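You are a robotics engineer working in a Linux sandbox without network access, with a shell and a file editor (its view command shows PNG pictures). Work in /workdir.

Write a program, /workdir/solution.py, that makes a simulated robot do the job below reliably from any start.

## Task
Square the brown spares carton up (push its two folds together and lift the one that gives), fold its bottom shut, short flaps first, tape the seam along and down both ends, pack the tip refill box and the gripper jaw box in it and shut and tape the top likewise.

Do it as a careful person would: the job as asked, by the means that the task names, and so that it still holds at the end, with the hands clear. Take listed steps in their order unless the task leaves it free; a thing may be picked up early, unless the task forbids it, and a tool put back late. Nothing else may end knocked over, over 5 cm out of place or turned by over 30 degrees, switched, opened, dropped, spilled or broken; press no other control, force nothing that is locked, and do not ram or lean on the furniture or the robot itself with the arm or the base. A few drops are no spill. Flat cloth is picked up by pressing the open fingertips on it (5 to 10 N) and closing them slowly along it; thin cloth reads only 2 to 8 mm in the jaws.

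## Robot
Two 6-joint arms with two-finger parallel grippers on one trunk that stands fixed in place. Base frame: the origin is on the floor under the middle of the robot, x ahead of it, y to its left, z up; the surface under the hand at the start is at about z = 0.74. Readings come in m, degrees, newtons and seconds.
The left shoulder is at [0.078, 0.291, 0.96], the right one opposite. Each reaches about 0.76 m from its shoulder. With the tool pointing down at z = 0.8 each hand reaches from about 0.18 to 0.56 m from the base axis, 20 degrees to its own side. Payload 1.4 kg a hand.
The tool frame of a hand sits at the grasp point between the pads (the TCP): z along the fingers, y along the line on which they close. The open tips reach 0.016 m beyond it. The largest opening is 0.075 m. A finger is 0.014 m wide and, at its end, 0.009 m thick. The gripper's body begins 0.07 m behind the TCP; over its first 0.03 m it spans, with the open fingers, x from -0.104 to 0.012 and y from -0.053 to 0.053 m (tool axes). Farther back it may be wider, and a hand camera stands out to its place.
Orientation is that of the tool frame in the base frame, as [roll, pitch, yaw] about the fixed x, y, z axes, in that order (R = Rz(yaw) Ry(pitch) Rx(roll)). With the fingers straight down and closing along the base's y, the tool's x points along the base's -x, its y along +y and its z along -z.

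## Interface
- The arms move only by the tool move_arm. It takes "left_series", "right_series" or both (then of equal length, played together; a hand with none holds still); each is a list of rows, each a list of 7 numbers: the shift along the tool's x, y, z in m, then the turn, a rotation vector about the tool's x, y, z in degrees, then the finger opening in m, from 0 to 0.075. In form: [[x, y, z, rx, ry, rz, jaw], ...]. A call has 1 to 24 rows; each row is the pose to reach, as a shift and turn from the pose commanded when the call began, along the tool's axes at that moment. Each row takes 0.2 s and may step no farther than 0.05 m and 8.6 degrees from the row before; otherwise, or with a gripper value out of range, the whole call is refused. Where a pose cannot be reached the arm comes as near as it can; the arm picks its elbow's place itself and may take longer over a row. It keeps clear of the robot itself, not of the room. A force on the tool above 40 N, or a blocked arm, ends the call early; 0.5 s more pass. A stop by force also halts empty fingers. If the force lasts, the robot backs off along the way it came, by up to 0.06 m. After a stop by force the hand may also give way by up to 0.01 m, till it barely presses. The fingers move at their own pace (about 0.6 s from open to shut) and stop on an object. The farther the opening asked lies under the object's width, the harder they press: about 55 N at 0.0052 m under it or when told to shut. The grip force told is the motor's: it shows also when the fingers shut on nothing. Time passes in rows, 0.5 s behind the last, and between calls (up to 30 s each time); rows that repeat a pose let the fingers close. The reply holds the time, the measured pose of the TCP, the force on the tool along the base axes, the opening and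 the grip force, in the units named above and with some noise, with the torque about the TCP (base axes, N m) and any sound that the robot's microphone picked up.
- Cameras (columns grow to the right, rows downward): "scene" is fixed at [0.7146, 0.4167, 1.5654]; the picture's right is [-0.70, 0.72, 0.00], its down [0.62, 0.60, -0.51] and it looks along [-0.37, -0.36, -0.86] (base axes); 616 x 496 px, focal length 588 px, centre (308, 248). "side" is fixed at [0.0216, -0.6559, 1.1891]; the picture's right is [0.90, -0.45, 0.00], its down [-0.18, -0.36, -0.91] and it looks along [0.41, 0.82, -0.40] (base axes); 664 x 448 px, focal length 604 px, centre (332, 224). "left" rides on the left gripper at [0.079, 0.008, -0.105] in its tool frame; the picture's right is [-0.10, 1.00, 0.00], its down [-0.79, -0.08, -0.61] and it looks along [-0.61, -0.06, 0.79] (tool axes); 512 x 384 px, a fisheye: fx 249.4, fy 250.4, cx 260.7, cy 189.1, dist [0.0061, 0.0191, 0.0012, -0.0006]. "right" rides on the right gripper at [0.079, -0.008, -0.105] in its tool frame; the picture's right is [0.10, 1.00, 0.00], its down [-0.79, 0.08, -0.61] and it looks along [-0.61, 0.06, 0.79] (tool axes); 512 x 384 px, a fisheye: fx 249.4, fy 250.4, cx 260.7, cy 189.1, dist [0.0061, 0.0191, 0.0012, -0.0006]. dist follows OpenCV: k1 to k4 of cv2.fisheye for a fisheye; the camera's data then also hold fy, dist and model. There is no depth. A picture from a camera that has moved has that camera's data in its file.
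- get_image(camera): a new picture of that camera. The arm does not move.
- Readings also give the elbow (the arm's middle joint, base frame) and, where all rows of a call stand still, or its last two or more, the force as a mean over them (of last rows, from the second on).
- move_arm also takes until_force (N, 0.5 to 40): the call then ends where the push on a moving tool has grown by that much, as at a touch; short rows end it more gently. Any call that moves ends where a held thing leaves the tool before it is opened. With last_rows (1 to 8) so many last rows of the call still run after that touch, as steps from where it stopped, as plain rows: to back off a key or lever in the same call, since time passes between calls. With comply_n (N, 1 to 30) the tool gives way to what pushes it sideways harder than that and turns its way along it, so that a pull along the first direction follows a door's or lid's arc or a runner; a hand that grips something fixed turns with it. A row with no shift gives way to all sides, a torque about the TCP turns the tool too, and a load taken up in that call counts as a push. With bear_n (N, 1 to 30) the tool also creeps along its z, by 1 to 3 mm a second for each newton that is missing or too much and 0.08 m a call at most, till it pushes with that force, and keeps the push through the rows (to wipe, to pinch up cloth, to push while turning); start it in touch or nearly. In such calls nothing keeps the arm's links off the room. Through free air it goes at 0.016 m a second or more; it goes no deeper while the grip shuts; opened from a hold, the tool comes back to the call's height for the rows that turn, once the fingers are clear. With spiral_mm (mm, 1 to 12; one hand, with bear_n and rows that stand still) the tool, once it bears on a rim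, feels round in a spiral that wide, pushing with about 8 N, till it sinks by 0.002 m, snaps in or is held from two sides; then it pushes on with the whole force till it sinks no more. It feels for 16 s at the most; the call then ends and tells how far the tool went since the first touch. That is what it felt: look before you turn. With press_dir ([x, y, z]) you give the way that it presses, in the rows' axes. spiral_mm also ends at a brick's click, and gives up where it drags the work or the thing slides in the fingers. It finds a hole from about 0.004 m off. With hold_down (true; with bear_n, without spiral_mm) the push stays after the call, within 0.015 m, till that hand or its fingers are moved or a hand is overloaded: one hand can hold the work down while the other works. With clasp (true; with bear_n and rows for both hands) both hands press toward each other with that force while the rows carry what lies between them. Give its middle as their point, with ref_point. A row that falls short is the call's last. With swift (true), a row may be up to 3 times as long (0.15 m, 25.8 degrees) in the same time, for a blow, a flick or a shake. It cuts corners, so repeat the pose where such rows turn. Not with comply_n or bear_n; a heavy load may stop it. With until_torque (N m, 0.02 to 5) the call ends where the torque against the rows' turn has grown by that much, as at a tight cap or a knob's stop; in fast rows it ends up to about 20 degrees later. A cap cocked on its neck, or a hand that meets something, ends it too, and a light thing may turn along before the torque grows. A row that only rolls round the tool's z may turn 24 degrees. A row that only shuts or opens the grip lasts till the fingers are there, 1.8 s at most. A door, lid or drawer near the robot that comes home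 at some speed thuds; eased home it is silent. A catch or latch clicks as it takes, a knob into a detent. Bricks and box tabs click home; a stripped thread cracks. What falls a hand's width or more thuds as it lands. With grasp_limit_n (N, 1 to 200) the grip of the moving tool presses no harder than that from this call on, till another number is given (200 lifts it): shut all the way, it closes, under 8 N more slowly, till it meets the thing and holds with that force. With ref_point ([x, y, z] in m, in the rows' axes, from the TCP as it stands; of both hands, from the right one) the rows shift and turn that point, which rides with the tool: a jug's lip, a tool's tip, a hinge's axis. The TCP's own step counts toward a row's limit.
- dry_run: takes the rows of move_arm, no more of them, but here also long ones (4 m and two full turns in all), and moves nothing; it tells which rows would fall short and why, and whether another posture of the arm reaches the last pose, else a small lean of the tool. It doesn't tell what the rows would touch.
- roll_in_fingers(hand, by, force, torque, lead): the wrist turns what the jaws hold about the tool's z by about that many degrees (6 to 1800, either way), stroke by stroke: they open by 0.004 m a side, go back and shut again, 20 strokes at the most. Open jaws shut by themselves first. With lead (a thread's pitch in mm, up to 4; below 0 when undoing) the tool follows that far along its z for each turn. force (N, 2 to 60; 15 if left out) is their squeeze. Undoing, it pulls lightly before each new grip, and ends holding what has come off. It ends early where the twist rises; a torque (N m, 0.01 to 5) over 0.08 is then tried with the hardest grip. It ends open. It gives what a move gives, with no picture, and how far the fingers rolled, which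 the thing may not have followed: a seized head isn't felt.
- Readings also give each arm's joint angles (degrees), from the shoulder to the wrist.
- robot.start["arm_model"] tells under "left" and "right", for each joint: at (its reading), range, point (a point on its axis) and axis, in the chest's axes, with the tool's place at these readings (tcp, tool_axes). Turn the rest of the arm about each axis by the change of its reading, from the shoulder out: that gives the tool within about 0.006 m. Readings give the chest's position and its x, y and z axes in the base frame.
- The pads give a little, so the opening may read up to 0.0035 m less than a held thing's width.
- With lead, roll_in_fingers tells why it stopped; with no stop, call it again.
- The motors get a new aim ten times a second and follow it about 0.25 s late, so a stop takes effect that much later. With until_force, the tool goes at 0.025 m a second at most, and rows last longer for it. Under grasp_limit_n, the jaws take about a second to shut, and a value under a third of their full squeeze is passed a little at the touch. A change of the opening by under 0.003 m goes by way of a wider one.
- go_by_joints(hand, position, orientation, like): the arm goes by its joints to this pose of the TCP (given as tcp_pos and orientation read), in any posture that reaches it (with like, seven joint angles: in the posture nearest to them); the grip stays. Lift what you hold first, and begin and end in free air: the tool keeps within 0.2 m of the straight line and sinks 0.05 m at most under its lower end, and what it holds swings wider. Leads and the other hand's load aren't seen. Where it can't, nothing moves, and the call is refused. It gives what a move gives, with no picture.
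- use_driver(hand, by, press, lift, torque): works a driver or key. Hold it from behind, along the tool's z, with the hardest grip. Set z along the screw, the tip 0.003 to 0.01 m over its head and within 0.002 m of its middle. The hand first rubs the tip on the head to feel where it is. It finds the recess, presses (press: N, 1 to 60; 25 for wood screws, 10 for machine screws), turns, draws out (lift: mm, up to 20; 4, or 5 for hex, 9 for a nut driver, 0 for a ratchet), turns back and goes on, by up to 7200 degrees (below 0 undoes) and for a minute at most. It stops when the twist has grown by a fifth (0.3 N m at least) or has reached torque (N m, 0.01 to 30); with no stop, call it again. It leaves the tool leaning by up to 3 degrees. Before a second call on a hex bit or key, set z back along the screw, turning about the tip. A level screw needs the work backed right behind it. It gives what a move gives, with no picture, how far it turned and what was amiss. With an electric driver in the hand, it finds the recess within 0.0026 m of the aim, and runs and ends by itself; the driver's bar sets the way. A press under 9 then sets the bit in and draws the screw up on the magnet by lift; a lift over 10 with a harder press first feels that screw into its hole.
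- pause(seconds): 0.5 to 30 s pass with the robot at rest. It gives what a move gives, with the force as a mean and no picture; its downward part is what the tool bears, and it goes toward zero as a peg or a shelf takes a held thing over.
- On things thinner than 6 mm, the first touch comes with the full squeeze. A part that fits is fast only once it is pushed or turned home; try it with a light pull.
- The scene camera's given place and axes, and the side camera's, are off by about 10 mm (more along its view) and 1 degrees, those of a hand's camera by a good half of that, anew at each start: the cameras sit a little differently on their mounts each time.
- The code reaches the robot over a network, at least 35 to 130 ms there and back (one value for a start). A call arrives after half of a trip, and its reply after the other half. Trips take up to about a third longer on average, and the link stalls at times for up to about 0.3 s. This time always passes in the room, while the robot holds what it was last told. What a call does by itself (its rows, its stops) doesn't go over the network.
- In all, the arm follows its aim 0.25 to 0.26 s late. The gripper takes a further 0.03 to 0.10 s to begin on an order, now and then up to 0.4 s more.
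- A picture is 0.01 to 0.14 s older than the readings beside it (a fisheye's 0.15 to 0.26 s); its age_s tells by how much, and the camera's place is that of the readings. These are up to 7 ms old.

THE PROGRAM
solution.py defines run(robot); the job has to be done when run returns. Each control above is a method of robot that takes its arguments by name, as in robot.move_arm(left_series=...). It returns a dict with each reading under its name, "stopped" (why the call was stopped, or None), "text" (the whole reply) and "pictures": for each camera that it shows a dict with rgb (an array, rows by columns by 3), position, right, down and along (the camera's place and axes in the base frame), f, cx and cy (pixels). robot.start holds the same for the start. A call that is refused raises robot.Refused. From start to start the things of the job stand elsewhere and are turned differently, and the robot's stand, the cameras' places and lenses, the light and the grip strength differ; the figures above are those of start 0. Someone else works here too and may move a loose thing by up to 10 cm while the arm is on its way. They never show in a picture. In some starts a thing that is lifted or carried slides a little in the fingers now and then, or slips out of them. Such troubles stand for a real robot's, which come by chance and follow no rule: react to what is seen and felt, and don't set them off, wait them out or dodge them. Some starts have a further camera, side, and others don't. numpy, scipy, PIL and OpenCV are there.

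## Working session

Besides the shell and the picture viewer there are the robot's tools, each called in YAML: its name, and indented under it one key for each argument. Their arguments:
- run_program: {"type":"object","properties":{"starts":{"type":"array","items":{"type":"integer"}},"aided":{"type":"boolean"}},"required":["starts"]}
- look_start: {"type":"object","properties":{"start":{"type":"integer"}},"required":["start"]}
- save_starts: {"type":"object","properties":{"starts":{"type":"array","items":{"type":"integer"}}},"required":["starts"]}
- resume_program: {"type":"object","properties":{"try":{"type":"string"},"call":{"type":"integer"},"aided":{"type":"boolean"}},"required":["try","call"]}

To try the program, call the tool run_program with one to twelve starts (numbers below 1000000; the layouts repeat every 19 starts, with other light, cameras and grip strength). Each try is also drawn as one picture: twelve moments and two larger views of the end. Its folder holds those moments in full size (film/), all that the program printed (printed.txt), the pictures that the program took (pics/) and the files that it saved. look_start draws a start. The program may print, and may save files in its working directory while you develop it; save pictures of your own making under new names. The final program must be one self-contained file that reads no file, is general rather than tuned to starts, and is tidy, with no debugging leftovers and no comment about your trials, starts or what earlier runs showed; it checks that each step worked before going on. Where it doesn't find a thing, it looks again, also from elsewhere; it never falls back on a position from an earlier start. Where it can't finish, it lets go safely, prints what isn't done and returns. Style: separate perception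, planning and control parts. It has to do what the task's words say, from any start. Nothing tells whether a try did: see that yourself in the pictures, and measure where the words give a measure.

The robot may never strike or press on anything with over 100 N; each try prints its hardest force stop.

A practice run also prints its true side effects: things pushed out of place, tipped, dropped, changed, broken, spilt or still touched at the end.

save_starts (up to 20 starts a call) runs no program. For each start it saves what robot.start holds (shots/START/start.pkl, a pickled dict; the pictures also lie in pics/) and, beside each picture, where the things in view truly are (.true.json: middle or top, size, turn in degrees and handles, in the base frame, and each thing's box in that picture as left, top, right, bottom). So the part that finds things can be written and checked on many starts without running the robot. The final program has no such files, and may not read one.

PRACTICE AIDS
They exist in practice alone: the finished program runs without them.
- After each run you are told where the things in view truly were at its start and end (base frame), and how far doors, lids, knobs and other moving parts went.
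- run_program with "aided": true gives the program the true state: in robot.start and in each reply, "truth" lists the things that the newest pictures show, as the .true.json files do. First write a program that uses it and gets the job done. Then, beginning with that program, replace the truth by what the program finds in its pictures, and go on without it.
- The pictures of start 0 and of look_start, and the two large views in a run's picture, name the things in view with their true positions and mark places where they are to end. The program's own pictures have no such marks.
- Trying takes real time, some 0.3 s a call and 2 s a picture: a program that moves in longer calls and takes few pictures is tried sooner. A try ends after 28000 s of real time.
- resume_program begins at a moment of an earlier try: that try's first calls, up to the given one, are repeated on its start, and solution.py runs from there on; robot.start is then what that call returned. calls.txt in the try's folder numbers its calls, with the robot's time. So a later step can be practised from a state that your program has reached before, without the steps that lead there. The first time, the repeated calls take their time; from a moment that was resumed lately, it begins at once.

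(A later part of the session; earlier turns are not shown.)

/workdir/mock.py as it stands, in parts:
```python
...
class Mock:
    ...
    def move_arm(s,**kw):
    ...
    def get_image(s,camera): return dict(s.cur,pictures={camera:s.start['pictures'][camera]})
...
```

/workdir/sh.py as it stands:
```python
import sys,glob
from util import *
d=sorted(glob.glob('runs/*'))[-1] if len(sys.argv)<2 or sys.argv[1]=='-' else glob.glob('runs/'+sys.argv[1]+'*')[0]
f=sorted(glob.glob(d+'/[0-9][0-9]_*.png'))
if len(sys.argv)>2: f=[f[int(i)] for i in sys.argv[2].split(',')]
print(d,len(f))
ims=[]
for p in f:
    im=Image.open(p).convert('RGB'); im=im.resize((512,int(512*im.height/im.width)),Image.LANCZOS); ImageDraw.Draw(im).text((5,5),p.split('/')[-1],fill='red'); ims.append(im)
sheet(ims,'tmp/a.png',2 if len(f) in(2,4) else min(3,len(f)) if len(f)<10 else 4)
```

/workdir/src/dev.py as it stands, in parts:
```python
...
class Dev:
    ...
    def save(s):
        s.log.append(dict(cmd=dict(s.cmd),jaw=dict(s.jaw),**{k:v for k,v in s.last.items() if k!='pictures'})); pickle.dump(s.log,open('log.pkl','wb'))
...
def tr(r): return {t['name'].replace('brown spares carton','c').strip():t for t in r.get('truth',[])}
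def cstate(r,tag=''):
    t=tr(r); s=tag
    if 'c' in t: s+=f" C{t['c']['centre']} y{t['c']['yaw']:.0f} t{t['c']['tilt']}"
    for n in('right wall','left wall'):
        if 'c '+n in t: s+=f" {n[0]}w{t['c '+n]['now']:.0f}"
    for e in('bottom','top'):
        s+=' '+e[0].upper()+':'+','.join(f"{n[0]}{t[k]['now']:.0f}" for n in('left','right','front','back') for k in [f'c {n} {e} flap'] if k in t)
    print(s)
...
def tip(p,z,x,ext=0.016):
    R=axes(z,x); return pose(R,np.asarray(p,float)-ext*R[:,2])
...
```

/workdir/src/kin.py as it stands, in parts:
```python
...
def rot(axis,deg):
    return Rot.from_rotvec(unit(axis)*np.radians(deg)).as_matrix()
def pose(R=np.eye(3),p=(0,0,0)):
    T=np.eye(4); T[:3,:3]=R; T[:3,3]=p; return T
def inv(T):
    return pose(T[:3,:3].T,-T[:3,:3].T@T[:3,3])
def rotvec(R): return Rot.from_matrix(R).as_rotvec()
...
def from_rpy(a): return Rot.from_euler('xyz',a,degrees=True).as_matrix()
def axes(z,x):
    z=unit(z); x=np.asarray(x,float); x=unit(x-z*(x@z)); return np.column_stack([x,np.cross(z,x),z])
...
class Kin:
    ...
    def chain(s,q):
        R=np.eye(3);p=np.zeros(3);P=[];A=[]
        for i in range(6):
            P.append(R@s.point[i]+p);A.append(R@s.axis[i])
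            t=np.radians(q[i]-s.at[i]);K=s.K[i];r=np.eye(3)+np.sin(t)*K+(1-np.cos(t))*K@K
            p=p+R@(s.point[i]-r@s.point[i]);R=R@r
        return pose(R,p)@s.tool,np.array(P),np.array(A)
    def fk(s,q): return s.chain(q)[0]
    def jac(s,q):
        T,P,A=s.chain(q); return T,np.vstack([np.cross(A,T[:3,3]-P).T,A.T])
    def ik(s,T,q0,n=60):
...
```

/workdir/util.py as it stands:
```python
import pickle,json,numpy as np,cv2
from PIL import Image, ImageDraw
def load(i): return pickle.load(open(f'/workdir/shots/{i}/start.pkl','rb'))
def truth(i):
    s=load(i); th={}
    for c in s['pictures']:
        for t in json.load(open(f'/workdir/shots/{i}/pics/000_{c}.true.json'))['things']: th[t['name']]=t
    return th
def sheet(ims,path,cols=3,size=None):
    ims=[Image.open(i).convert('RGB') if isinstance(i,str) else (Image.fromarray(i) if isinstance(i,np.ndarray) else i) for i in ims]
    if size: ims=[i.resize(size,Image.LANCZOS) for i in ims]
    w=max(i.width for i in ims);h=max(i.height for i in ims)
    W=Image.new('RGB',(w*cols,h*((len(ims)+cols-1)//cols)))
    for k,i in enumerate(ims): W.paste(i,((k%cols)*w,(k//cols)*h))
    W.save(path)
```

```bash
cd /workdir
cat > tmp/dims.py <<'E'
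import sys; sys.path[:0]=['src','.']
from kin import *; from util import *
from collections import defaultdict
np.set_printoptions(precision=4,suppress=True,linewidth=150)
A=defaultdict(list)
for i in range(19):
    t=truth(i); n='brown spares carton'
    if n not in t: continue
    c=np.array(t[n]['centre']); 
    far=[k for k in t if k.endswith('right wall') or k.endswith('back wall')]
    if not far: continue
    d=np.array(t[far[0]]['centre'])-c; R=rot([0,0,1],np.degrees(np.arctan2(d[1],d[0])))
    for k,v in t.items():
        if k.startswith(n+' ') and 'centre' in v:
            A[k[20:]].append(np.r_[R.T@(np.array(v['centre'])-c),R.T@(np.array(v['pivot'])-c)])
    g=t.get('blue tape gun')
    if g: A['gun'].append(np.r_[np.array(g['handles'][0])-g['centre'],g['centre']])
for k in sorted(A): print(k,len(A[k]),np.mean(A[k],0))
E
python3 tmp/dims.py
cat > src/vis.py <<'E'
import cv2
class Cam:
    def __init__(s,p,T=None):
        s.rgb=p['rgb']; s.fx=p['f']; s.fy=p.get('fy',p['f']); s.c=np.array([p['cx'],p['cy']]); s.k=np.array(p['dist']) if 'dist' in p else None
        s.T=pose(axes(p['along'],p['right']),p['position']) if T is None else T
    def project(s,P,T=None):
        T=s.T if T is None else T
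        X=(np.atleast_2d(P)-T[:3,3])@T[:3,:3]
        if s.k is None: n=X[:,:2]/np.maximum(X[:,2:],1e-3)
        else:
            r=np.hypot(X[:,0],X[:,1])+1e-12; t=np.minimum(np.arctan2(r,X[:,2]),1.7); t2=t*t
            n=X[:,:2]*(t*(1+t2*(s.k[0]+t2*(s.k[1]+t2*(s.k[2]+t2*s.k[3]))))/r)[:,None]
        return n*[s.fx,s.fy]+s.c
    def rays(s,px,T=None):
        T=s.T if T is None else T
        n=(np.atleast_2d(px)-s.c)/[s.fx,s.fy]
        if s.k is None: X=np.c_[n,np.ones(len(n))]; X/=np.linalg.norm(X,axis=1)[:,None]
        else:
            r=np.hypot(n[:,0],n[:,1])+1e-12; t=r.copy()
            for _ in range(8): t2=t*t; t=r/(1+t2*(s.k[0]+t2*(s.k[1]+t2*(s.k[2]+t2*s.k[3]))))
            X=np.c_[n*(np.sin(t)/r)[:,None],np.cos(t)]
        return X@T[:3,:3].T
    def on_plane(s,px,z,T=None):
        T=s.T if T is None else T
        d=s.rays(px,T); return T[:3,3]+d*((z-T[2,3])/d[:,2])[:,None]
def sample(img,px):
    from scipy.ndimage import map_coordinates
    return map_coordinates(img,[px[...,1],px[...,0]],order=1,mode='nearest')
def twist(x): return pose(Rot.from_rotvec(x[3:6]).as_matrix(),x[:3])
def apply(T,P): return np.asarray(P)@T[:3,:3].T+T[:3,3]
E
cat > cal.py <<'E'
import sys,glob; sys.path[:0]=['src','.']
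from kin import *; from util import *
exec(open('src/vis.py').read())
from scipy.optimize import least_squares
np.set_printoptions(precision=1,suppress=True,linewidth=150)
def outline():
    V=0.1215;Vs=0.1135; segs=[]
    zt=lambda u:0.0124 if u>0.035 else 0.0075+(u+0.105)*0.035
    for sg in(1,-1):
        segs+=[((0.04,sg*V,0.0124),(0.24,sg*V,0.0124),(0,sg,0)),((-0.1,sg*V,0.004),(0.03,sg*V,0.004),(0,sg,0)),
          ((-0.102,sg*0.055,0.0075),(-0.102,sg*0.11,0.0075),(-1,0,0)),((0.242,sg*0.055,0.0124),(0.242,sg*0.118,0.0124),(1,0,0))]
    segs+=[((-0.105,-0.047,0.0075),(-0.105,0.047,0.0075),(-1,0,0)),((0.245,-0.047,0.0124),(0.245,0.047,0.0124),(1,0,0))]
    P=[];N=[]
    for a,b,n in segs:
        a=np.array(a);b=np.array(b)
        for f in np.linspace(0,1,int(np.linalg.norm(b-a)/0.006)): P.append(a+(b-a)*f);N.append(n)
    return np.array(P),np.array(N,float)
def fit(cam,C,draw=None):
    P,N=outline(); P=apply(C,P); N=N@C[:3,:3].T; Tg=np.cross(N,[0,0,1])
    im=cv2.GaussianBlur(cam.rgb.astype(np.float32),(0,0),0.7); br=im[...,0]-im[...,2]; gray=im.mean(2); T=cam.T.copy()
    H,W=br.shape
    for w in(25,25,14,8,4,3,3):
        p=cam.project(P,T); t=cam.project(P+Tg*1e-3,T)-p; n=np.c_[-t[:,1],t[:,0]]; n/=np.linalg.norm(n,axis=1)[:,None]
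        n*=np.sign(((cam.project(P+N*1e-3,T)-p)*n).sum(1))[:,None]
        s=np.arange(-w-3,w+3.1,0.25); pts=p[:,None]+n[:,None]*s[None,:,None]; v=sample(br,pts); g=v[:,:-8]-v[:,8:]; k=g[:,8:-8].argmax(1)+8; i=np.arange(len(P))
        e=pts[i,k+4]; ok=(g[i,k]>14)&(e[:,0]>4)&(e[:,0]<W-4)&(e[:,1]>4)&(e[:,1]<H-4)&(sample(br,e+4*n)<25)&(sample(gray,e+4*n)>62)
        r=least_squares(lambda x:np.r_[((cam.project(P[ok],T@twist(x))-e[ok])*n[ok]).sum(1),x*3],np.zeros(6),loss='cauchy',f_scale=max(0.5,w/6)); T=T@twist(r.x)
    cov=np.linalg.inv(r.jac.T@r.jac)
    return T,ok.sum(),np.median(abs(r.fun)),np.sqrt(np.diag(cov))
out={}
for st in(1,12):
    t=truth(st); c=np.array(t['brown spares carton']['centre']); d=np.array(t['brown spares carton right wall']['centre'])-c
    C=pose(rot([0,0,1],np.degrees(np.arctan2(d[1],d[0]))),[c[0],c[1],0.74]); out[st]=[]
    for f in sorted(glob.glob(f'runs/009_start{st}/[0-9]*t.pkl')):
        D=pickle.load(open(f,'rb')); h=f.split('_')[-1][:-4]; cam=Cam(D['pic']); T,n,res,sd=fit(cam,C)
        M=pose(from_rpy(D['last'][h+'_orientation']),D['last'][h+'_tcp_pos']); X=inv(M)@cam.T; Mt=T@inv(X)
        q=np.array(D['last'][h+'_joint angles'])[J]; out[st].append((h,q,M,Mt,X,n,res,sd))
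        if st==1 and int(f.split('/')[-1][:2])%2==0: print(h[0],n,round(res,2),'sd',round(np.degrees(sd[3:].max()),1),'dp',1000*(Mt-M)[:3,3],'dr tool',np.degrees(rotvec(M[:3,:3].T@Mt[:3,:3])),q.round())
pickle.dump(out,open('tmp/cal.pkl','wb'))
E
python3 cal.py
```

```text
back bottom flap 13 [ 0.1398 -0.0863  0.0088  0.1401 -0.0506  0.0088]
back top flap 12 [0.1398 0.0864 0.0088 0.1399 0.0508 0.0088]
back wall 12 [0.1399 0.     0.0088 0.2449 0.     0.0068]
front bottom flap 9 [-0.0001 -0.0863  0.     -0.     -0.0505  0.    ]
front top flap 9 [-0.0002  0.0865  0.     -0.      0.0508  0.    ]
gun 15 [-0.03    0.09    0.      0.3167 -0.349   0.769 ]
left bottom flap 13 [-0.0352 -0.0823  0.0061 -0.0351 -0.0467  0.0061]
left top flap 9 [-0.0351  0.0826  0.0061 -0.0351  0.0469  0.0061]
left wall 9 [-0.0352  0.      0.0061  0.035   0.0002  0.007 ]
right bottom flap 12 [ 0.175  -0.0824  0.002   0.175  -0.0468  0.002 ]
right top flap 10 [0.1749 0.0823 0.002  0.1752 0.0469 0.002 ]
right wall 15 [0.1752 0.0001 0.002  0.105  0.0001 0.001 ]
l 112 0.21 sd 0.9 dp [-8.5  3.1 10.3] dr tool [ 0.3 -1.5  4.2] [ 35.  22.  90.  48. 102.  55.]
l 129 0.23 sd 0.3 dp [-4.9  5.  10.3] dr tool [-0.  -0.1  4.5] [ 38.  -9. 133.  26.  88.  55.]
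l 112 0.22 sd 1.0 dp [-10.5   3.9   6.7] dr tool [-1.  -0.6  4.6] [ 28.  16. 103.  28.  84.  49.]
l 135 0.24 sd 0.3 dp [ 2.7  5.4 10. ] dr tool [-1.8 -0.6  1.5] [ 36.   8. 114.  44.  81. -10.]
l 110 0.21 sd 0.5 dp [-6.5  7.9  7. ] dr tool [-2.3 -1.9  4.3] [27. 40. 76. 49. 75. 49.]
l 158 0.24 sd 0.3 dp [ 5.4 -4.2  9.8] dr tool [-0.9 -2.9  2.8] [25. 22. 82. 67. 89. 16.]
l 159 0.22 sd 0.4 dp [1.2 6.7 5.7] dr tool [-2.4 -1.2  4.4] [17. 22. 95. 52. 62. 12.]
r 122 0.24 sd 0.4 dp [ 7.3 -9.9 -6.7] dr tool [ 2.5  4.5 -1.4] [ 46.  16. 125.  11. 101.  18.]
r 125 0.23 sd 0.4 dp [ 0.8  7.5 -9.4] dr tool [0.8 3.4 3. ] [ 30.  13.  99.  35.  86. -24.]
r 135 0.24 sd 0.3 dp [ 6.  -1.2 -7. ] dr tool [1.9 3.6 0.5] [ 56.  32.  79.  66. 104. -10.]
r 116 0.24 sd 0.5 dp [ 14.5   9.1 -12. ] dr tool [-0.3  2.  -2.8] [ 55.  29.  89.  53.  97. -13.]
r 93 0.26 sd 0.3 dp [  3.6  -5.2 -18.4] dr tool [ 5.6 -0.2  1. ] [ 18.  28. 109.  28.  62.  53.]
r 95 0.2 sd 0.5 dp [ 4.7  0.9 -7.3] dr tool [1.7 2.8 3.4] [ 39.  45.  58.  69.  69. -33.]
r 146 0.25 sd 0.5 dp [ 13.8  -0.5 -19. ] dr tool [ 5.7 -1.2  1.6] [30. 16. 92. 59. 70. 36.]
```

```bash
cd /workdir
cat > cal2.py <<'E'
import sys,glob; sys.path[:0]=['src','.']
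from kin import *; from util import *
exec(open('src/vis.py').read())
from scipy.optimize import least_squares
np.set_printoptions(precision=1,suppress=True,linewidth=170)
s=load(0); K={h:Kin(s['arm_model'][h],np.array(s['chest position'])) for h in('left','right')}
out=pickle.load(open('tmp/cal.pkl','rb'))
def grav(k,q):
    T,P,A=k.chain(q); ms=[(1,(P[1]+P[2])/2,1.4),(2,(P[2]+P[3])/2,1.0),(3,P[4],0.45),(4,P[5],0.4),(5,apply(T,[-0.044,0,-0.1]),0.7)]
    return np.array([sum(np.cross(p-P[j],[0,0,-9.81*m])@A[j] for i,p,m in ms if i>=j) for j in range(6)])
for st in out:
    L=pickle.load(open(f'runs/009_start{st}/log.pkl','rb'))
    for h in K:
        D=[o for o in out[st] if o[0]==h and o[5]>70 and o[6]<0.35]; k=K[h]
        G=[grav(k,o[1]) for o in D]
        S=[]
        for o in D:
            e=[e for e in L if np.allclose(np.array(e[h+'_joint angles'])[J],o[1])][0]; S.append(np.tanh((k.ik(e['cmd'][h],o[1])[0]-o[1])/0.3))
        for name,m in(('off',(1,0,0)),('off+flex',(1,1,0)),('off+flex+dir',(1,1,1))):
            def res(x,raw=False):
                r=[]
                for o,g,sg in zip(D,G,S):
                    Tm=o[2]@inv(k.fk(o[1]))@k.fk(o[1]+x[:6]+m[1]*x[12:18]*g+m[2]*x[18:24]*sg)@twist(np.r_[x[6:9]/1000,np.radians(x[9:12])])
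                    E=inv(Tm)@o[3]; far=np.array([0,0,0.18,1]); 
                    r.append(np.r_[1000*((E@far)[:3]-far[:3]),np.degrees(rotvec(E[:3,:3]))*2] if not raw else np.r_[1000*E[:3,3],np.degrees(rotvec(E[:3,:3]))])
                return np.array(r) if raw else np.r_[np.concatenate(r),x[:6]/2,x[6:9]/5,x[9:12]/0.6,x[12:18]/2,x[18:]/1]
            x=least_squares(res,np.zeros(24),loss='soft_l1',f_scale=2).x
            print(st,h,len(D),name,'rms',np.sqrt((res(x,True)**2).mean(0)),'off',x[:6],'cam',x[6:12],'flex',np.round(x[12:18],2).tolist() if m[1] else '','dir',x[18:] if m[2] else '')
E
python3 cal2.py
```

```text
1 left 14 off rms [2.2 2.7 1.2 0.6 0.7 0.9] off [ 0.9  0.3  1.5 -2.7  1.4 -2.2] cam [  0.3   0.6 -18.8  -0.5  -0.3   0.2] flex  dir 
1 left 14 off+flex rms [2.1 2.6 1.3 0.5 0.5 0.9] off [ 1.  -0.6  4.  -2.4  1.4 -2.2] cam [  0.3   1.  -11.7  -0.3  -0.4   0.2] flex [-0.0, 0.04, -0.64, 2.31, 2.46, -0.0] dir 
1 left 14 off+flex+dir rms [1.8 2.2 1.4 0.5 0.5 0.6] off [ 0.6 -1.3  1.3 -0.8  1.  -2.6] cam [ 1.5  0.9 -5.5 -0.5 -0.6  0.2] flex [0.0, 0.09, -0.34, 1.92, 3.01, -0.0] dir [-0.2  0.   0.1 -0.3 -0.3 -0.7]
1 right 13 off rms [3.7 4.2 3.  1.2 1.1 1.5] off [ 0.1  0.7  1.   0.8  2.7 -0.1] cam [-15.4   0.5   4.   -0.4   0.3  -0. ] flex  dir 
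1 right 13 off+flex rms [3.5 3.4 3.  1.1 0.9 1.5] off [-0.1  3.6  5.9  1.6  2.7 -0.3] cam [-11.5   2.8   4.9  -0.6  -0.1  -0.1] flex [0.0, -0.18, -1.33, 1.56, -0.05, 0.0] dir 
1 right 13 off+flex+dir rms [2.8 3.4 2.7 0.8 0.7 1.2] off [ 0.   3.1  3.5  2.2  2.4 -0.1] cam [-11.4   0.7   7.   -0.3  -0.1  -0. ] flex [-0.0, -0.15, -0.93, 0.97, 0.41, 0.01] dir [-0.  -0.2 -0.3 -0.6 -0.3 -0.8]
12 left 14 off rms [4.5 4.8 3.9 1.4 1.3 1. ] off [ 0.3 -0.7  2.6 -1.7  1.2 -1.3] cam [-4.7 -0.8 -3.9 -1.1  0.5  0.1] flex  dir 
12 left 14 off+flex rms [4.1 5.1 3.2 1.4 1.2 1. ] off [ 0.2  0.9  0.1 -0.4  1.1 -1.4] cam [-3.  -0.9 -1.5 -0.8  0.1  0.1] flex [-0.0, -0.12, 0.18, 0.17, 2.56, 0.0] dir 
12 left 14 off+flex+dir rms [3.3 3.5 3.4 1.1 0.9 0.7] off [-0.1 -0.5 -1.9  1.8  1.  -1.5] cam [-6.2 -1.1  4.9 -1.  -0.6  0.1] flex [0.0, -0.07, 0.52, -1.02, -1.93, 0.0] dir [-0.3  0.3  0.2 -0.6 -1.  -0.8]
12 right 14 off rms [3.  3.1 3.5 1.  0.7 1.6] off [ 0.8 -0.1  1.3 -2.   1.6 -1.8] cam [-0.4  2.3 -3.1  0.3  0.3 -0.2] flex  dir 
12 right 14 off+flex rms [2.8 3.  3.7 1.  0.7 1.6] off [ 0.6  1.7  0.4 -1.9  1.7 -1.9] cam [ 0.5  3.9 -2.6  0.1  0.2 -0.2] flex [-0.0, -0.14, 0.0, 1.29, 0.01, 0.0] dir 
12 right 14 off+flex+dir rms [1.4 2.3 3.2 0.7 0.6 1.1] off [ 0.5  1.2 -1.4 -0.9  1.8 -2.1] cam [-1.6  3.3 -0.4  0.1 -0.3 -0.2] flex [-0.0, -0.11, 0.29, 1.0, 0.16, 0.0] dir [-0.4 -0.1 -0.5 -0.8 -0.5 -0.9]
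```

```bash
cd /workdir
cat > src/ctl.py <<'E'
HANDS=('left','right')
STIFFNESS=np.array([75.,85,80,10,12,10])
FRICTION=np.array([0.35,1.1,1.0,1.35,1.15,1.35])
class W:
    """A waypoint: tool pose, force to exert (at a point given in tool axes) and jaw opening."""
    def __init__(s,T=None,F=(0,0,0),jaw=None,at=(0,0,0.012),M=(0,0,0)):
        s.T=T; s.F=np.asarray(F,float); s.jaw=jaw; s.at=np.asarray(at,float); s.M=np.asarray(M,float)
def between(A,B,f):
    return pose(A[:3,:3]@Rot.from_rotvec(f*rotvec(A[:3,:3].T@B[:3,:3])).as_matrix(),A[:3,3]+f*(B[:3,3]-A[:3,3]))
def gap(A,B): return np.linalg.norm(A[:3,3]-B[:3,3]),np.degrees(np.linalg.norm(rotvec(A[:3,:3].T@B[:3,:3])))
class Arm:
    def __init__(s,name,kin,reply):
        s.name=name; s.kin=kin; s.offset=np.zeros(6); s.read(reply); s.jaw=min(0.075,s.width); s.resync()
    def read(s,r):
        n=s.name; s.q=np.array(r[n+'_joint angles'])[J]; s.raw=pose(from_rpy(r[n+'_orientation']),r[n+'_tcp_pos'])
        s.force=np.array(r[n+'_ft_force']); s.width=r[n+'_grip_width']
        s.q=s.kin.ik(s.raw,s.q,3)[0]
    @property
    def T(s): return s.kin.fk(s.q+s.offset)
    def resync(s):
        s.cmd=s.raw.copy(); s.aim=s.T; s.q_aim=s.q.copy(); s.way=np.zeros(6); s.wrench=np.zeros(6); s.trim=np.zeros(6)
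    def command(s,T,wrench):
        q,miss=s.kin.ik(T,s.q_aim+s.offset); q=q-s.offset
        s.way=np.clip(s.way+(q-s.q_aim)/0.4,-1,1); s.q_aim=q; s.aim=T; s.wrench=wrench; s.miss=max(s.miss,miss)
        bend=np.degrees(s.kin.jac(q)[1].T@wrench/STIFFNESS)
        return s.kin.fk(np.clip(q+bend+FRICTION*s.way+s.trim,s.kin.range[:,0]+0.5,s.kin.range[:,1]-0.5))
class Rig:
    def __init__(s,robot,start=None):
        s.robot=robot; s.last=robot.start; start=start or robot.start
        s.arm={h:Arm(h,Kin(start['arm_model'][h],np.array(start['chest position'])),s.last) for h in HANDS}
    def take(s,reply):
        s.last=reply
        for a in s.arm.values(): a.read(reply)
    def go(s,left=None,right=None,speed=0.15,turn=None,rows=1,hold=0,**options):
        paths={h:[w if isinstance(w,W) else W(w) for w in (p if isinstance(p,list) else [p])] for h,p in(('left',left),('right',right)) if p is not None}
        step=0.2*speed; turn=turn or min(6.0,max(2.0,200*step)); plan={h:[] for h in paths}
        for h in paths: s.arm[h].miss=0
        for i in range(max(map(len,paths.values()))):
            legs={}; n=rows
            for h,p in paths.items():
                a=s.arm[h]; w=p[min(i,len(p)-1)]; T=a.aim if w.T is None else w.T
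                wrench=np.r_[w.F,np.cross(T[:3,:3]@w.at,w.F)+w.M]; legs[h]=(a.aim,T,a.wrench,wrench); d,r=gap(a.aim,T)
                n=max(n,int(np.ceil(d/step-0.01)),int(np.ceil(r/turn-0.01)),int(np.ceil(np.linalg.norm((wrench-a.wrench)[:3])/4)))
                if w.jaw is not None: a.jaw=w.jaw
                if d>0.004 or r>2: a.trim=np.zeros(6)
            for h,(A,B,wa,wb) in legs.items():
                plan[h]+=[(s.arm[h].command(between(A,B,k/n),wa+(wb-wa)*k/n),s.arm[h].jaw) for k in range(1,n+1)]
        for h in plan:
            plan[h]+=[plan[h][-1]]*hold
            if s.arm[h].miss>0.004: print('out of reach',h,round(s.arm[h].miss,3),s.arm[h].q_aim.round())
        return s.play(plan,**options)
    def play(s,plan,**options):
        fine={h:[] for h in plan}; before={h:s.arm[h].cmd for h in plan}
        for i in range(len(next(iter(plan.values())))):
            n=max(int(max(d/0.047,r/8.2))+1 for d,r in(gap(before[h],plan[h][i][0]) for h in plan))
            for h in plan:
                T,jaw=plan[h][i]; fine[h]+=[(between(before[h],T,k/n),jaw) for k in range(1,n+1)]; before[h]=T
        total=len(next(iter(fine.values())))
        for i in range(0,total,24):
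            series={}
            for h in fine:
                back=inv(s.arm[h].cmd)
                series[h+'_series']=[[*map(float,(back@T)[:3,3]),*map(float,np.degrees(rotvec((back@T)[:3,:3]))),float(jaw)] for T,jaw in fine[h][i:i+24]]
                s.arm[h].cmd=fine[h][i:i+24][-1][0]
            reply=s.robot.move_arm(**series,**options)
            if reply['stopped']:
                print('STOP',reply['stopped'][:200])
                for h in fine: s.arm[h].read(reply); s.arm[h].resync()
                s.take(reply); return False
            s.take(reply)
        return True
    def settle(s,*hands,tol=0.002,tries=3):
        for _ in range(tries):
            off=[h for h in hands if gap(s.arm[h].T@pose(p=(0,0,0.014)),s.arm[h].aim@pose(p=(0,0,0.014)))[0]>tol]
            if not off: return
            plan={}
            for h in off:
                a=s.arm[h]; e=a.q_aim-a.q; move=abs(e)>[0.12,0.15,0.15,0.3,0.3,0.6]
                a.trim=np.where(move,np.where(np.sign(e)*a.way>0.9,a.trim+0.7*e,0),a.trim); a.way=np.where(move,np.sign(e),a.way)
                plan[h]=[(a.command(a.aim,a.wrench),a.jaw)]
            s.play(plan)
    def pause(s,t): s.take(s.robot.pause(seconds=t))
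E
cat > src/dev2.py <<'E'
import pickle,time,glob,copy
from PIL import Image
np.set_printoptions(precision=3,suppress=True,linewidth=170)
KEEP=('cmd','aim','q_aim','way','wrench','trim','jaw','offset')
class Dev(Rig):
    def __init__(s,robot):
        Rig.__init__(s,robot,robot.start if 'arm_model' in robot.start else pickle.load(open('/workdir/shots/0/start.pkl','rb'))); s.log=[]; s.n=0; s.mem={}
        if s.last['t']>0:
            for f in sorted(glob.glob('/workdir/runs/*/log.pkl'))[::-1]:
                hit=[e for e in pickle.load(open(f,'rb')) if 'arms' in e and abs(e['t']-s.last['t'])<0.45 and all(np.allclose(e[h+'_tcp_pos'],s.last[h+'_tcp_pos'],atol=1e-3) for h in HANDS)]
                if hit:
                    for h in HANDS: s.arm[h].__dict__.update(hit[-1]['arms'][h])
                    s.mem=hit[-1]['mem']; break
            else: print('NO LOG MATCH')
    def take(s,r):
        Rig.take(s,r)
        s.log.append(dict(arms={h:{k:copy.copy(getattr(s.arm[h],k)) for k in KEEP} for h in HANDS},mem=copy.deepcopy(s.mem),cmd={h:s.arm[h].aim for h in HANDS},**{k:v for k,v in r.items() if k!='pictures'})); pickle.dump(s.log,open('log.pkl','wb'))
        x=[l for l in r['text'].split('\n') if not l.startswith(('left_','right_','chest','t:','left joints','right joints','stop'))]
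        if x: print(x)
    def pic(s,*cams):
        for cam in cams:
            r=s.robot.get_image(camera=cam); p=r['pictures'][cam]; name=f'{s.n:02d}_{cam}'; s.n+=1
            Image.fromarray(p['rgb']).save(name+'.png')
            pickle.dump(dict(pic=p,last={k:v for k,v in s.last.items() if k!='pictures'},truth=r.get('truth'),arms=s.log[-1]['arms'] if s.log else None),open(name+'.pkl','wb'))
            if 'truth' in r: s.last=dict(s.last,truth=r['truth'])
    def show(s,*hands):
        print(' | '.join(f"{h[0]} {np.round(1000*a.T[:3,3]).astype(int)} e{np.round(1000*(a.T-a.aim)[:3,3]).astype(int)} a{gap(a.T,a.aim)[1]:.0f} F{np.round(a.force).astype(int)} w{1000*a.width:.0f}" for h in hands or HANDS for a in [s.arm[h]]))
E
sed -n '/^def down/,$p' src/dev.py >> src/dev2.py
cat > mk.sh <<'E'
#!/bin/bash
cd /workdir; cat src/kin.py src/vis.py src/ctl.py src/dev2.py "$@" > solution.py
E
cat > exp2.py <<'E'
def run(robot):
    d=Dev(robot)
    def trial(name,fl,fr):
        t=tr(d.last); c=np.array(t['c']['centre']); c[2]=0.74; a=np.radians(t['c']['yaw'])
        u=np.array([np.cos(a),np.sin(a),0]); v=np.cross(Z,u)
        def H(f,sg,du,z):
            tilt,mode=f; s,k=np.sin(np.radians(tilt)),np.cos(np.radians(tilt))
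            return tip(c+u*du+Z*z,sg*u*s-Z*k,{'side':-v,'cam':sg*u,'back':-sg*u}[mode])
        L=lambda du,z:H(fl,1,du,z); R=lambda du,z:H(fr,-1,du,z)
        d.go(W(L(-0.13,0.03),jaw=0),W(R(0.27,0.03),jaw=0)); d.show()
        d.go(W(L(-0.13,0),-4*Z),W(R(0.27,0),-4*Z),speed=0.05)
        zl=(d.arm['left'].T-L(0,0))[2,3]; zr=(d.arm['right'].T-R(0,0))[2,3]; print('touch',round(zl,4),round(zr,4))
        d.go(W(L(-0.10,zl),-3*Z+3*u),W(R(0.24,zr),-3*Z-3*u),speed=0.03)
        ul=(d.arm['left'].T-L(0,0))[:3,3]@u; ur=(d.arm['right'].T-R(0,0))[:3,3]@u; print('meet',round(ul,4),round(ur,4))
        out=[]
        for N,z in((12,0.0),(12,0.025),(20,0.03),(28,0.03)):
            d.go(W(L(ul,zl),N*u-3*Z),W(R(ur,zr+z),-N*u+(N*z/0.35+1 if z else -1)*Z),speed=0.03)
            t=tr(d.last); w=t['c left wall']['now'] if 'c left wall' in t else t['c right wall']['now']
            out.append((round(d.last['right_ft_force'][1]),w,t['c']['tilt']))
            if w>5: break
        print(name,out); d.show()
        d.pic('right','left')
        if w>5: return True
        d.go(W(L(ul,zl),8*u),W(R(ur,zr+0.003),-8*u),speed=0.05)
        d.go(L(-0.13,0.01),R(0.27,0.01),speed=0.05)
    for n,fl,fr in[('a',(20,'cam'),(45,'side')),('b',(15,'side'),(30,'side')),('c',(45,'side'),(55,'side'))]:
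        if trial(n,fl,fr): break
    d.pic('scene','side')
E
./mk.sh exp2.py; python3 mock.py 13 | tail -3
```

```text
c [(0, 2.0, 0), (0, 2.0, 0), (0, 2.0, 0), (0, 2.0, 0)]
l [354  33 765] e[-45 -73  31] a17 F[ 0 -1  0] w0 | r [ 319 -180  822] e[-14  54  58] a20 F[0 0 0] w0
mock ok 27 41.30000000000001
```

run_program:
  starts: [13]
  aided: true

```text
start 13: the program ran to its end; ended at 13 s after 11 calls; force stops 0; side effects: spares right is still touched; spares left is still touched; picture: runs/010_start13/film.png
truly, at the start (base frame, m): brown spares carton middle [0.38, 0.008, 0.742], turned -101.0 degrees; tip refill box middle [0.41, 0.324, 0.761], turned -34.0 degrees; brown spares carton inside top [0.336, 0.016, 0.813], turned -101.0 degrees; gripper jaw box middle [0.485, -0.34, 0.758], turned 105.0 degrees; brown spares carton left bottom flap middle [0.306, 0.058, 0.748], turned to 0.0 degrees (shut 90.0, open 0.0); brown spares carton left wall middle [0.387, 0.042, 0.748], turned to 2.0 degrees (shut 90.0, open 0.0); brown spares carton front bottom flap middle [0.295, 0.025, 0.742], turned to 0.0 degrees (shut 90.0, open 0.0); blue tape gun middle [0.28, -0.429, 0.769], turned -82.0 degrees; brown spares carton left top flap middle [0.468, 0.026, 0.748], turned to 0.0 degrees (shut 90.0, open 0.0); brown spares carton front top flap middle [0.465, -0.009, 0.742], turned to 0.0 degrees (shut 90.0, open 0.0); brown spares carton back bottom flap middle [0.268, -0.113, 0.751], turned to 0.0 degrees (shut 90.0, open 0.0); brown spares carton back wall middle [0.352, -0.129, 0.751], turned to 178.0 degrees (shut 90.0, open 0.0); brown spares carton right bottom flap middle [0.265, -0.148, 0.744], turned to -0.0 degrees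 (shut 90.0, open 0.0); brown spares carton right wall middle [0.346, -0.164, 0.744], turned to 2.0 degrees (shut 90.0, open 0.0); brown spares carton back top flap middle [0.437, -0.146, 0.751], turned to 0.0 degrees (shut 90.0, open 0.0); leaflet middle [0.676, -0.084, 0.873], turned -97.0 degrees
truly, at the end (base frame, m): brown spares carton middle [0.376, 0.007, 0.743], turned -103.0 degrees; tip refill box middle [0.41, 0.324, 0.761], turned -34.0 degrees; brown spares carton inside top [0.332, 0.016, 0.814], turned -103.0 degrees; gripper jaw box middle [0.485, -0.34, 0.758], turned 105.0 degrees; brown spares carton left wall middle [0.389, 0.067, 0.8], turned to 50.3 degrees (shut 90.0, open 0.0); brown spares carton right wall middle [0.343, -0.141, 0.796], turned to 50.3 degrees (shut 90.0, open 0.0); brown spares carton left bottom flap middle [0.309, 0.085, 0.8], turned to -0.0 degrees (shut 90.0, open 0.0); brown spares carton left top flap middle [0.47, 0.049, 0.8], turned to 0.0 degrees (shut 90.0, open 0.0); brown spares carton right top flap middle [0.423, -0.159, 0.796], turned to -0.0 degrees (shut 90.0, open 0.0); brown spares carton right bottom flap middle [0.263, -0.123, 0.796], turned to -0.0 degrees (shut 90.0, open 0.0); brown spares carton back wall middle [0.356, -0.081, 0.853], turned to 129.7 degrees (shut 90.0, open 0.0); brown spares carton front bottom flap middle [0.292, 0.026, 0.743], turned to 0.1 degrees (shut 90.0, open 0.0); brown spares carton front top flap middle [0.46, -0.012, 0.743], turned to 0.6 degrees (shut 90.0, open 0.0); brown spares carton back top flap middle [0.441, -0.1, 0.853], turned to -0.0 degrees (shut 90.0, open 0.0); brown spares carton back bottom flap middle [0.272, -0.062, 0.853], turned to -0.0 degrees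 (shut 90.0, open 0.0); blue tape gun middle [0.28, -0.429, 0.769], turned -82.0 degrees
truly, parts that move: brown spares carton left bottom flap turns from 90 (shut) to 0 (open) degrees: 0 at the start, 0 to 0 on the way, -0 at the end; brown spares carton left wall turns from 90 (shut) to 0 (open) degrees: 2 at the start, 2 to 50.3 on the way, 50.3 at the end; brown spares carton front bottom flap turns from 90 (shut) to 0 (open) degrees: 0 at the start, 0 to 0.1 on the way, 0.1 at the end; brown spares carton left top flap turns from 90 (shut) to 0 (open) degrees: 0 at the start, 0 to 0 on the way, 0 at the end; brown spares carton front top flap turns from 90 (shut) to 0 (open) degrees: 0 at the start, 0 to 0.6 on the way, 0.6 at the end; brown spares carton back bottom flap turns from 90 (shut) to 0 (open) degrees: 0 at the start, 0 to 0 on the way, -0 at the end; brown spares carton back wall turns from 90 (shut) to 0 (open) degrees: 178 at the start, 129.7 to 178 on the way, 129.7 at the end; brown spares carton right bottom flap turns from 90 (shut) to 0 (open) degrees: -0 at the start, -0 to -0 on the way, -0 at the end
l [403 144 785] e[-3  3  0] a1 F[1 0 1] w0 | r [ 318 -267  778] e[-9  1 -3] a2 F[0 0 0] w0
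touch 0.0007 0.0037
meet -0.1069 0.2449
a [(-9, 2.0, 0), (-10, 2.0, 4), (-15, 2.0, 5), (-23, 18.5, 0)]
l [396 113 758] e[-5 -6  3] a2 F[ 4 23  4] w0 | r [ 327 -233  795] e[-5 11 10] a4 F[ -4 -23   3] w0
```

```bash
cd /workdir
cp exp2.py exp2_sq.py
cat > exp4.py <<'E'
def run(robot):
    d=Dev(robot); c=np.array([0.376,0.007,0.74]); u=rot(Z,-103)[:,0]; v=np.cross(Z,u)
    def H(tilt,sg,du,z,x=None):
        s,k=np.sin(np.radians(tilt)),np.cos(np.radians(tilt))
        return tip(c+u*du+Z*z,sg*u*s-Z*k,-v if x is None else x)
    d.go(H(20,1,-0.13,0.01,u),H(45,-1,0.23,0.04)); d.pic('scene'); cstate(d.last,'released'); d.pause(3); cstate(d.last,'3s')
    d.go(H(55,1,-0.15,0.03))
    d.go(W(H(55,1,-0.107,0.002),-4*Z),speed=0.05)
    for th in(70,90,105,120):
        a=np.radians(th); d.go(right=H(55,-1,0.105+0.09*np.cos(a)+0.008,0.09*np.sin(a)),speed=0.05); cstate(d.last,str(th)); d.show()
        if th in(90,120): d.pic('scene')
        d.go(right=H(55,-1,0.105+0.09*np.cos(a-0.8)+0.008,0.09*np.sin(a-0.8)),speed=0.05); d.pause(1); cstate(d.last,'   back')
    d.go(H(30,1,-0.17,0.12),H(30,-1,0.2,0.12)); d.pause(10); d.pic('scene','side','right'); cstate(d.last,'end')
E
./mk.sh exp4.py; python3 mock.py 13 | grep -v '^[ 0-9lr]' | tail -3
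```

```text
end C[0.38, 0.008, 0.742] y-101 t0 rw2 lw2 B:l0,r-0,f0,b0 T:l0,f0,b0
mock ok 12 28.0
```

resume_program:
  try: "010_start13"
  call: 11
  aided: true

```text
start 13: the program ran to its end; ended at 62 s after 24 calls; force stops 0; side effects: none; picture: runs/011_start13/film.png
truly, at the start (base frame, m): brown spares carton middle [0.38, 0.008, 0.742], turned -101.0 degrees; tip refill box middle [0.41, 0.324, 0.761], turned -34.0 degrees; brown spares carton inside top [0.336, 0.016, 0.813], turned -101.0 degrees; gripper jaw box middle [0.485, -0.34, 0.758], turned 105.0 degrees; brown spares carton left bottom flap middle [0.306, 0.058, 0.748], turned to 0.0 degrees (shut 90.0, open 0.0); brown spares carton left wall middle [0.387, 0.042, 0.748], turned to 2.0 degrees (shut 90.0, open 0.0); brown spares carton front bottom flap middle [0.295, 0.025, 0.742], turned to 0.0 degrees (shut 90.0, open 0.0); blue tape gun middle [0.28, -0.429, 0.769], turned -82.0 degrees; brown spares carton left top flap middle [0.468, 0.026, 0.748], turned to 0.0 degrees (shut 90.0, open 0.0); brown spares carton front top flap middle [0.465, -0.009, 0.742], turned to 0.0 degrees (shut 90.0, open 0.0); brown spares carton back bottom flap middle [0.268, -0.113, 0.751], turned to 0.0 degrees (shut 90.0, open 0.0); brown spares carton back wall middle [0.352, -0.129, 0.751], turned to 178.0 degrees (shut 90.0, open 0.0); brown spares carton right bottom flap middle [0.265, -0.148, 0.744], turned to -0.0 degrees (shut 90.0, open 0.0); brown spares carton right wall middle [0.346, -0.164, 0.744], turned to 2.0 degrees (shut 90.0, open 0.0); brown spares carton back top flap middle [0.437, -0.146, 0.751], turned to 0.0 degrees (shut 90.0, open 0.0);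 leaflet middle [0.676, -0.084, 0.873], turned -97.0 degrees
truly, at the end (base frame, m): brown spares carton middle [0.369, 0.055, 0.742], turned -104.0 degrees; tip refill box middle [0.41, 0.324, 0.761], turned -34.0 degrees; brown spares carton inside top [0.325, 0.066, 0.813], turned -104.0 degrees; gripper jaw box middle [0.485, -0.34, 0.758], turned 105.0 degrees; brown spares carton left wall middle [0.389, 0.139, 0.811], turned to 72.9 degrees (shut 90.0, open 0.0); brown spares carton left top flap middle [0.469, 0.118, 0.811], turned to 1.4 degrees (shut 90.0, open 0.0); brown spares carton left bottom flap middle [0.309, 0.158, 0.811], turned to 0.0 degrees (shut 90.0, open 0.0); brown spares carton back wall middle [0.359, 0.015, 0.879], turned to 107.1 degrees (shut 90.0, open 0.0); brown spares carton right wall middle [0.338, -0.069, 0.81], turned to 72.9 degrees (shut 90.0, open 0.0); brown spares carton right top flap middle [0.418, -0.088, 0.81], turned to 0.4 degrees (shut 90.0, open 0.0); brown spares carton back top flap middle [0.443, -0.006, 0.879], turned to -0.2 degrees (shut 90.0, open 0.0); brown spares carton right bottom flap middle [0.258, -0.049, 0.81], turned to -0.0 degrees (shut 90.0, open 0.0); brown spares carton back bottom flap middle [0.275, 0.036, 0.879], turned to 0.1 degrees (shut 90.0, open 0.0); brown spares carton front top flap middle [0.453, 0.034, 0.742], turned to 0.9 degrees (shut 90.0, open 0.0); brown spares carton front bottom flap middle [0.285, 0.076, 0.742], turned to 1.0 degrees (shut 90.0, open 0.0); blue tape gun middle [0.28, -0.429, 0.769], turned -82.0 degrees
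truly, parts that move: brown spares carton left bottom flap turns from 90 (shut) to 0 (open) degrees: 0 at the start, 0 to 0 on the way, 0 at the end; brown spares carton left wall turns from 90 (shut) to 0 (open) degrees: 2 at the start, 2 to 135 on the way, 72.9 at the end; brown spares carton front bottom flap turns from 90 (shut) to 0 (open) degrees: 0 at the start, 0 to 1.3 on the way, 1 at the end; brown spares carton left top flap turns from 90 (shut) to 0 (open) degrees: 0 at the start, -0.2 to 2.7 on the way, 1.4 at the end; brown spares carton front top flap turns from 90 (shut) to 0 (open) degrees: 0 at the start, 0 to 1.3 on the way, 0.9 at the end; brown spares carton back bottom flap turns from 90 (shut) to 0 (open) degrees: 0 at the start, 0 to 0.1 on the way, 0.1 at the end; brown spares carton back wall turns from 90 (shut) to 0 (open) degrees: 178 at the start, 45 to 178 on the way, 107.1 at the end; brown spares carton right bottom flap turns from 90 (shut) to 0 (open) degrees: -0 at the start, -0 to -0 on the way, -0 at the end
NO LOG MATCH
released C[0.346, -0.043, 0.757] y-102 t8 rw59 lw59 B:l0,r-0,f0,b-0 T:l-0,r0,f1,b-0
3s C[0.346, -0.043, 0.757] y-101 t8 rw58 lw58 B:l0,r-0,f0,b-0 T:l-0,r0,f1,b-0
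70 C[0.331, -0.058, 0.772] y-101 t1 rw131 lw131 B:l0,r-0,f0,b-0 T:l3,r0,f1,b0
l [366  53 769] e[-37 -71  18] a18 F[ 0 12  3] w0 | r [ 317 -144  819] e[-23   2 -14] a6 F[ -2 -13  -1] w0
   back C[0.328, -0.064, 0.757] y-100 t8 rw115 lw115 B:l0,r-0,f0,b-0 T:l1,r0,f1,b0
90 C[0.336, -0.036, 0.767] y-103 t9 rw135 lw135 B:l0,r-0,f0,b-0 T:l1,r0,f1,b-0
l [368  56 766] e[-35 -68  15] a18 F[ 1 16  8] w0 | r [ 323 -117  813] e[-25  -1 -26] a8 F[ -5 -17   1] w0
   back C[0.331, -0.027, 0.769] y-102 t15 rw98 lw98 B:l-0,r-0,f0,b-0 T:l1,r0,f1,b-0
105 C[0.333, -0.002, 0.782] y-106 t19 rw135 lw135 B:l-0,r-0,f1,b-0 T:l1,r0,f1,b-0
l [365  49 770] e[-38 -75  19] a19 F[2 7 2] w0 | r [319 -88 818] e[-34   5 -18] a8 F[-4 -8 -2] w0
   back C[0.342, -0.011, 0.781] y-101 t16 rw96 lw96 B:l-0,r-0,f1,b-0 T:l2,r0,f1,b-0
120 C[0.332, 0.016, 0.78] y-112 t22 rw135 lw135 B:l-0,r-0,f1,b0 T:l2,r0,f1,b-0
l [370  54 772] e[-33 -70  20] a20 F[ 5 11  2] w0 | r [315 -71 811] e[-43   2 -16] a10 F[ -7 -14   3] w0
   back C[0.344, -0.014, 0.787] y-101 t18 rw116 lw116 B:l-0,r-0,f1,b0 T:l2,r0,f1,b-0
end C[0.369, 0.055, 0.742] y-104 t0 rw73 lw73 B:l0,r-0,f1,b0 T:l1,r0,f1,b-0
```

```bash
cd /workdir; python3 sh.py
```

```text
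runs/011_start13 6
```

View /workdir/tmp/a.png

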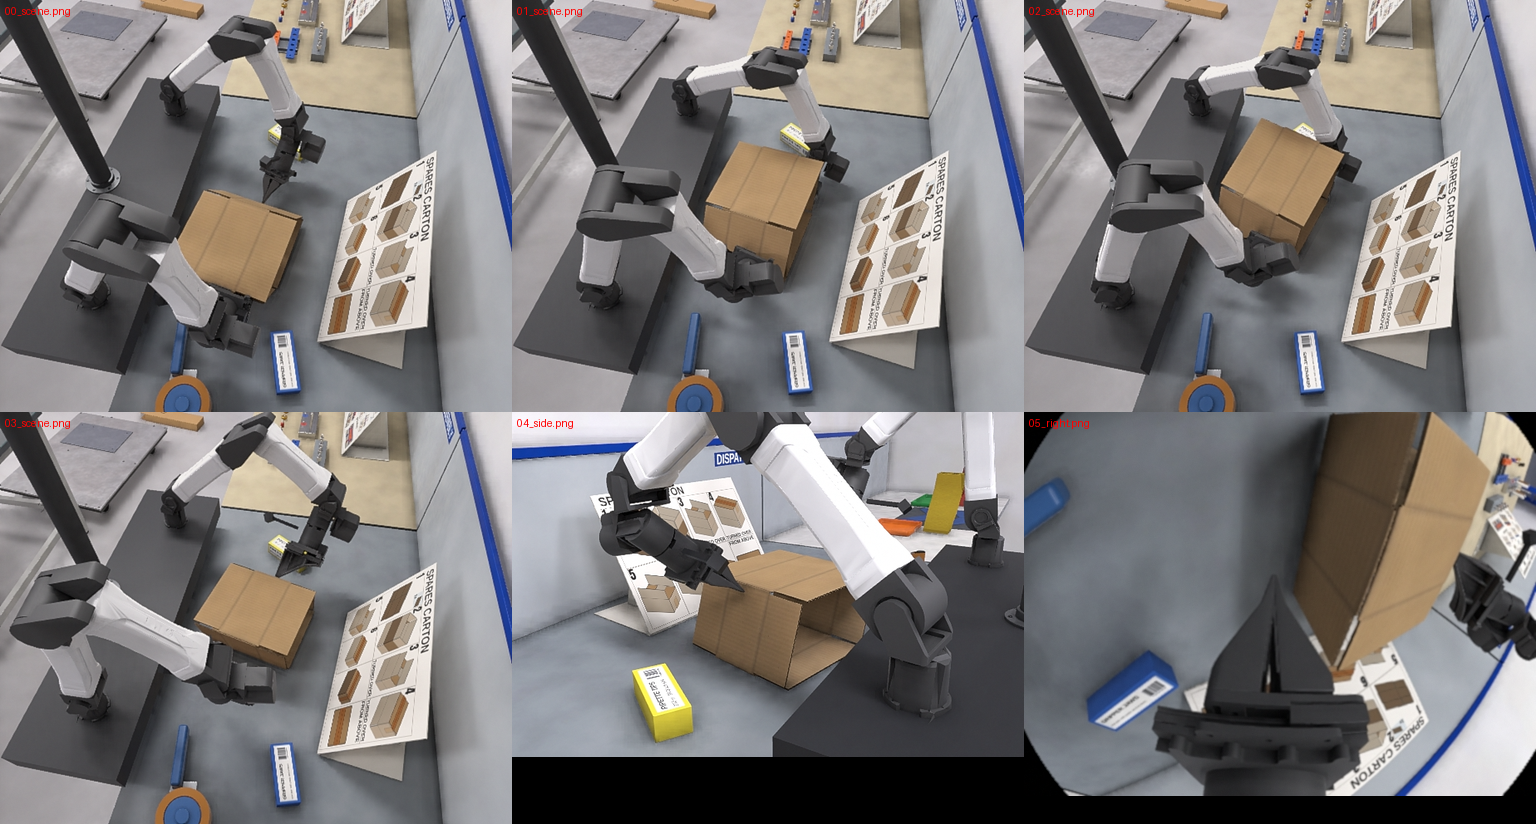

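```bash
cd /workdir
python3 - <<'E'
s=open('src/dev2.py').read()
a=s.index("        if s.last['t']>0:"); b=s.index("    def take(s,r):")
s=s[:a]+"""        if s.last['t']>0:
            e=[e for e in pickle.load(open(f'/workdir/runs/{RESUME}/log.pkl','rb')) if e['t']<=s.last['t']+0.05][-1]
            for h in HANDS: s.arm[h].__dict__.update(e['arms'][h])
            s.mem=e['mem']; s.log=[e]
"""+s[b:]
open('src/dev2.py','w').write(s)
E
cat > tmp/gun.py <<'E'
import sys,glob; sys.path[:0]=['src','.']
src=open('cal.py').read(); exec(src[:src.index('out={}')])
t=truth(0); c=np.array(t['brown spares carton']['centre']); d=np.array(t['brown spares carton right wall']['centre'])-c
C=pose(rot([0,0,1],np.degrees(np.arctan2(d[1],d[0]))),[c[0],c[1],0.74])
D=pickle.load(open('runs/002_start0/00_right.pkl','rb')); cam=Cam(D['pic']); T,n,res,sd=fit(cam,C); print(n,res,sd*1000,1000*(T-cam.T)[:3,3])
ims=[]
for z in(0.795,0.744):
    xs=np.arange(0.26,0.42,0.00025); ys=np.arange(-0.50,-0.16,0.00025); X,Y=np.meshgrid(xs,ys,indexing='ij')
    p=cam.project(np.c_[X.ravel(),Y.ravel(),np.full(X.size,z)],T).reshape(*X.shape,2).astype(np.float32)
    im=cv2.remap(cam.rgb,p[...,0],p[...,1],cv2.INTER_CUBIC); im=(255*(im/255)**0.7).astype(np.uint8)
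    for x in np.arange(0.26,0.42,0.02): i=int(round((x-0.26)/0.00025)); im[i,::4]=(255,0,0); cv2.putText(im,'%.2f'%x,(2,i+14),0,0.5,(255,0,0))
    for y in np.arange(-0.5,-0.16,0.02): i=int(round((y+0.5)/0.00025)); im[::4,i]=(255,0,0); cv2.putText(im,'%.2f'%y,(i+2,630),0,0.45,(255,0,0))
    ims.append(im)
sheet(ims[:1],'tmp/a.png',1)
E
python3 tmp/gun.py
```

```text
95 0.1764121085184149 [ 4.   2.3  4.6 10.   9.7  6.9] [-5.5  3.9 -3.3]
```

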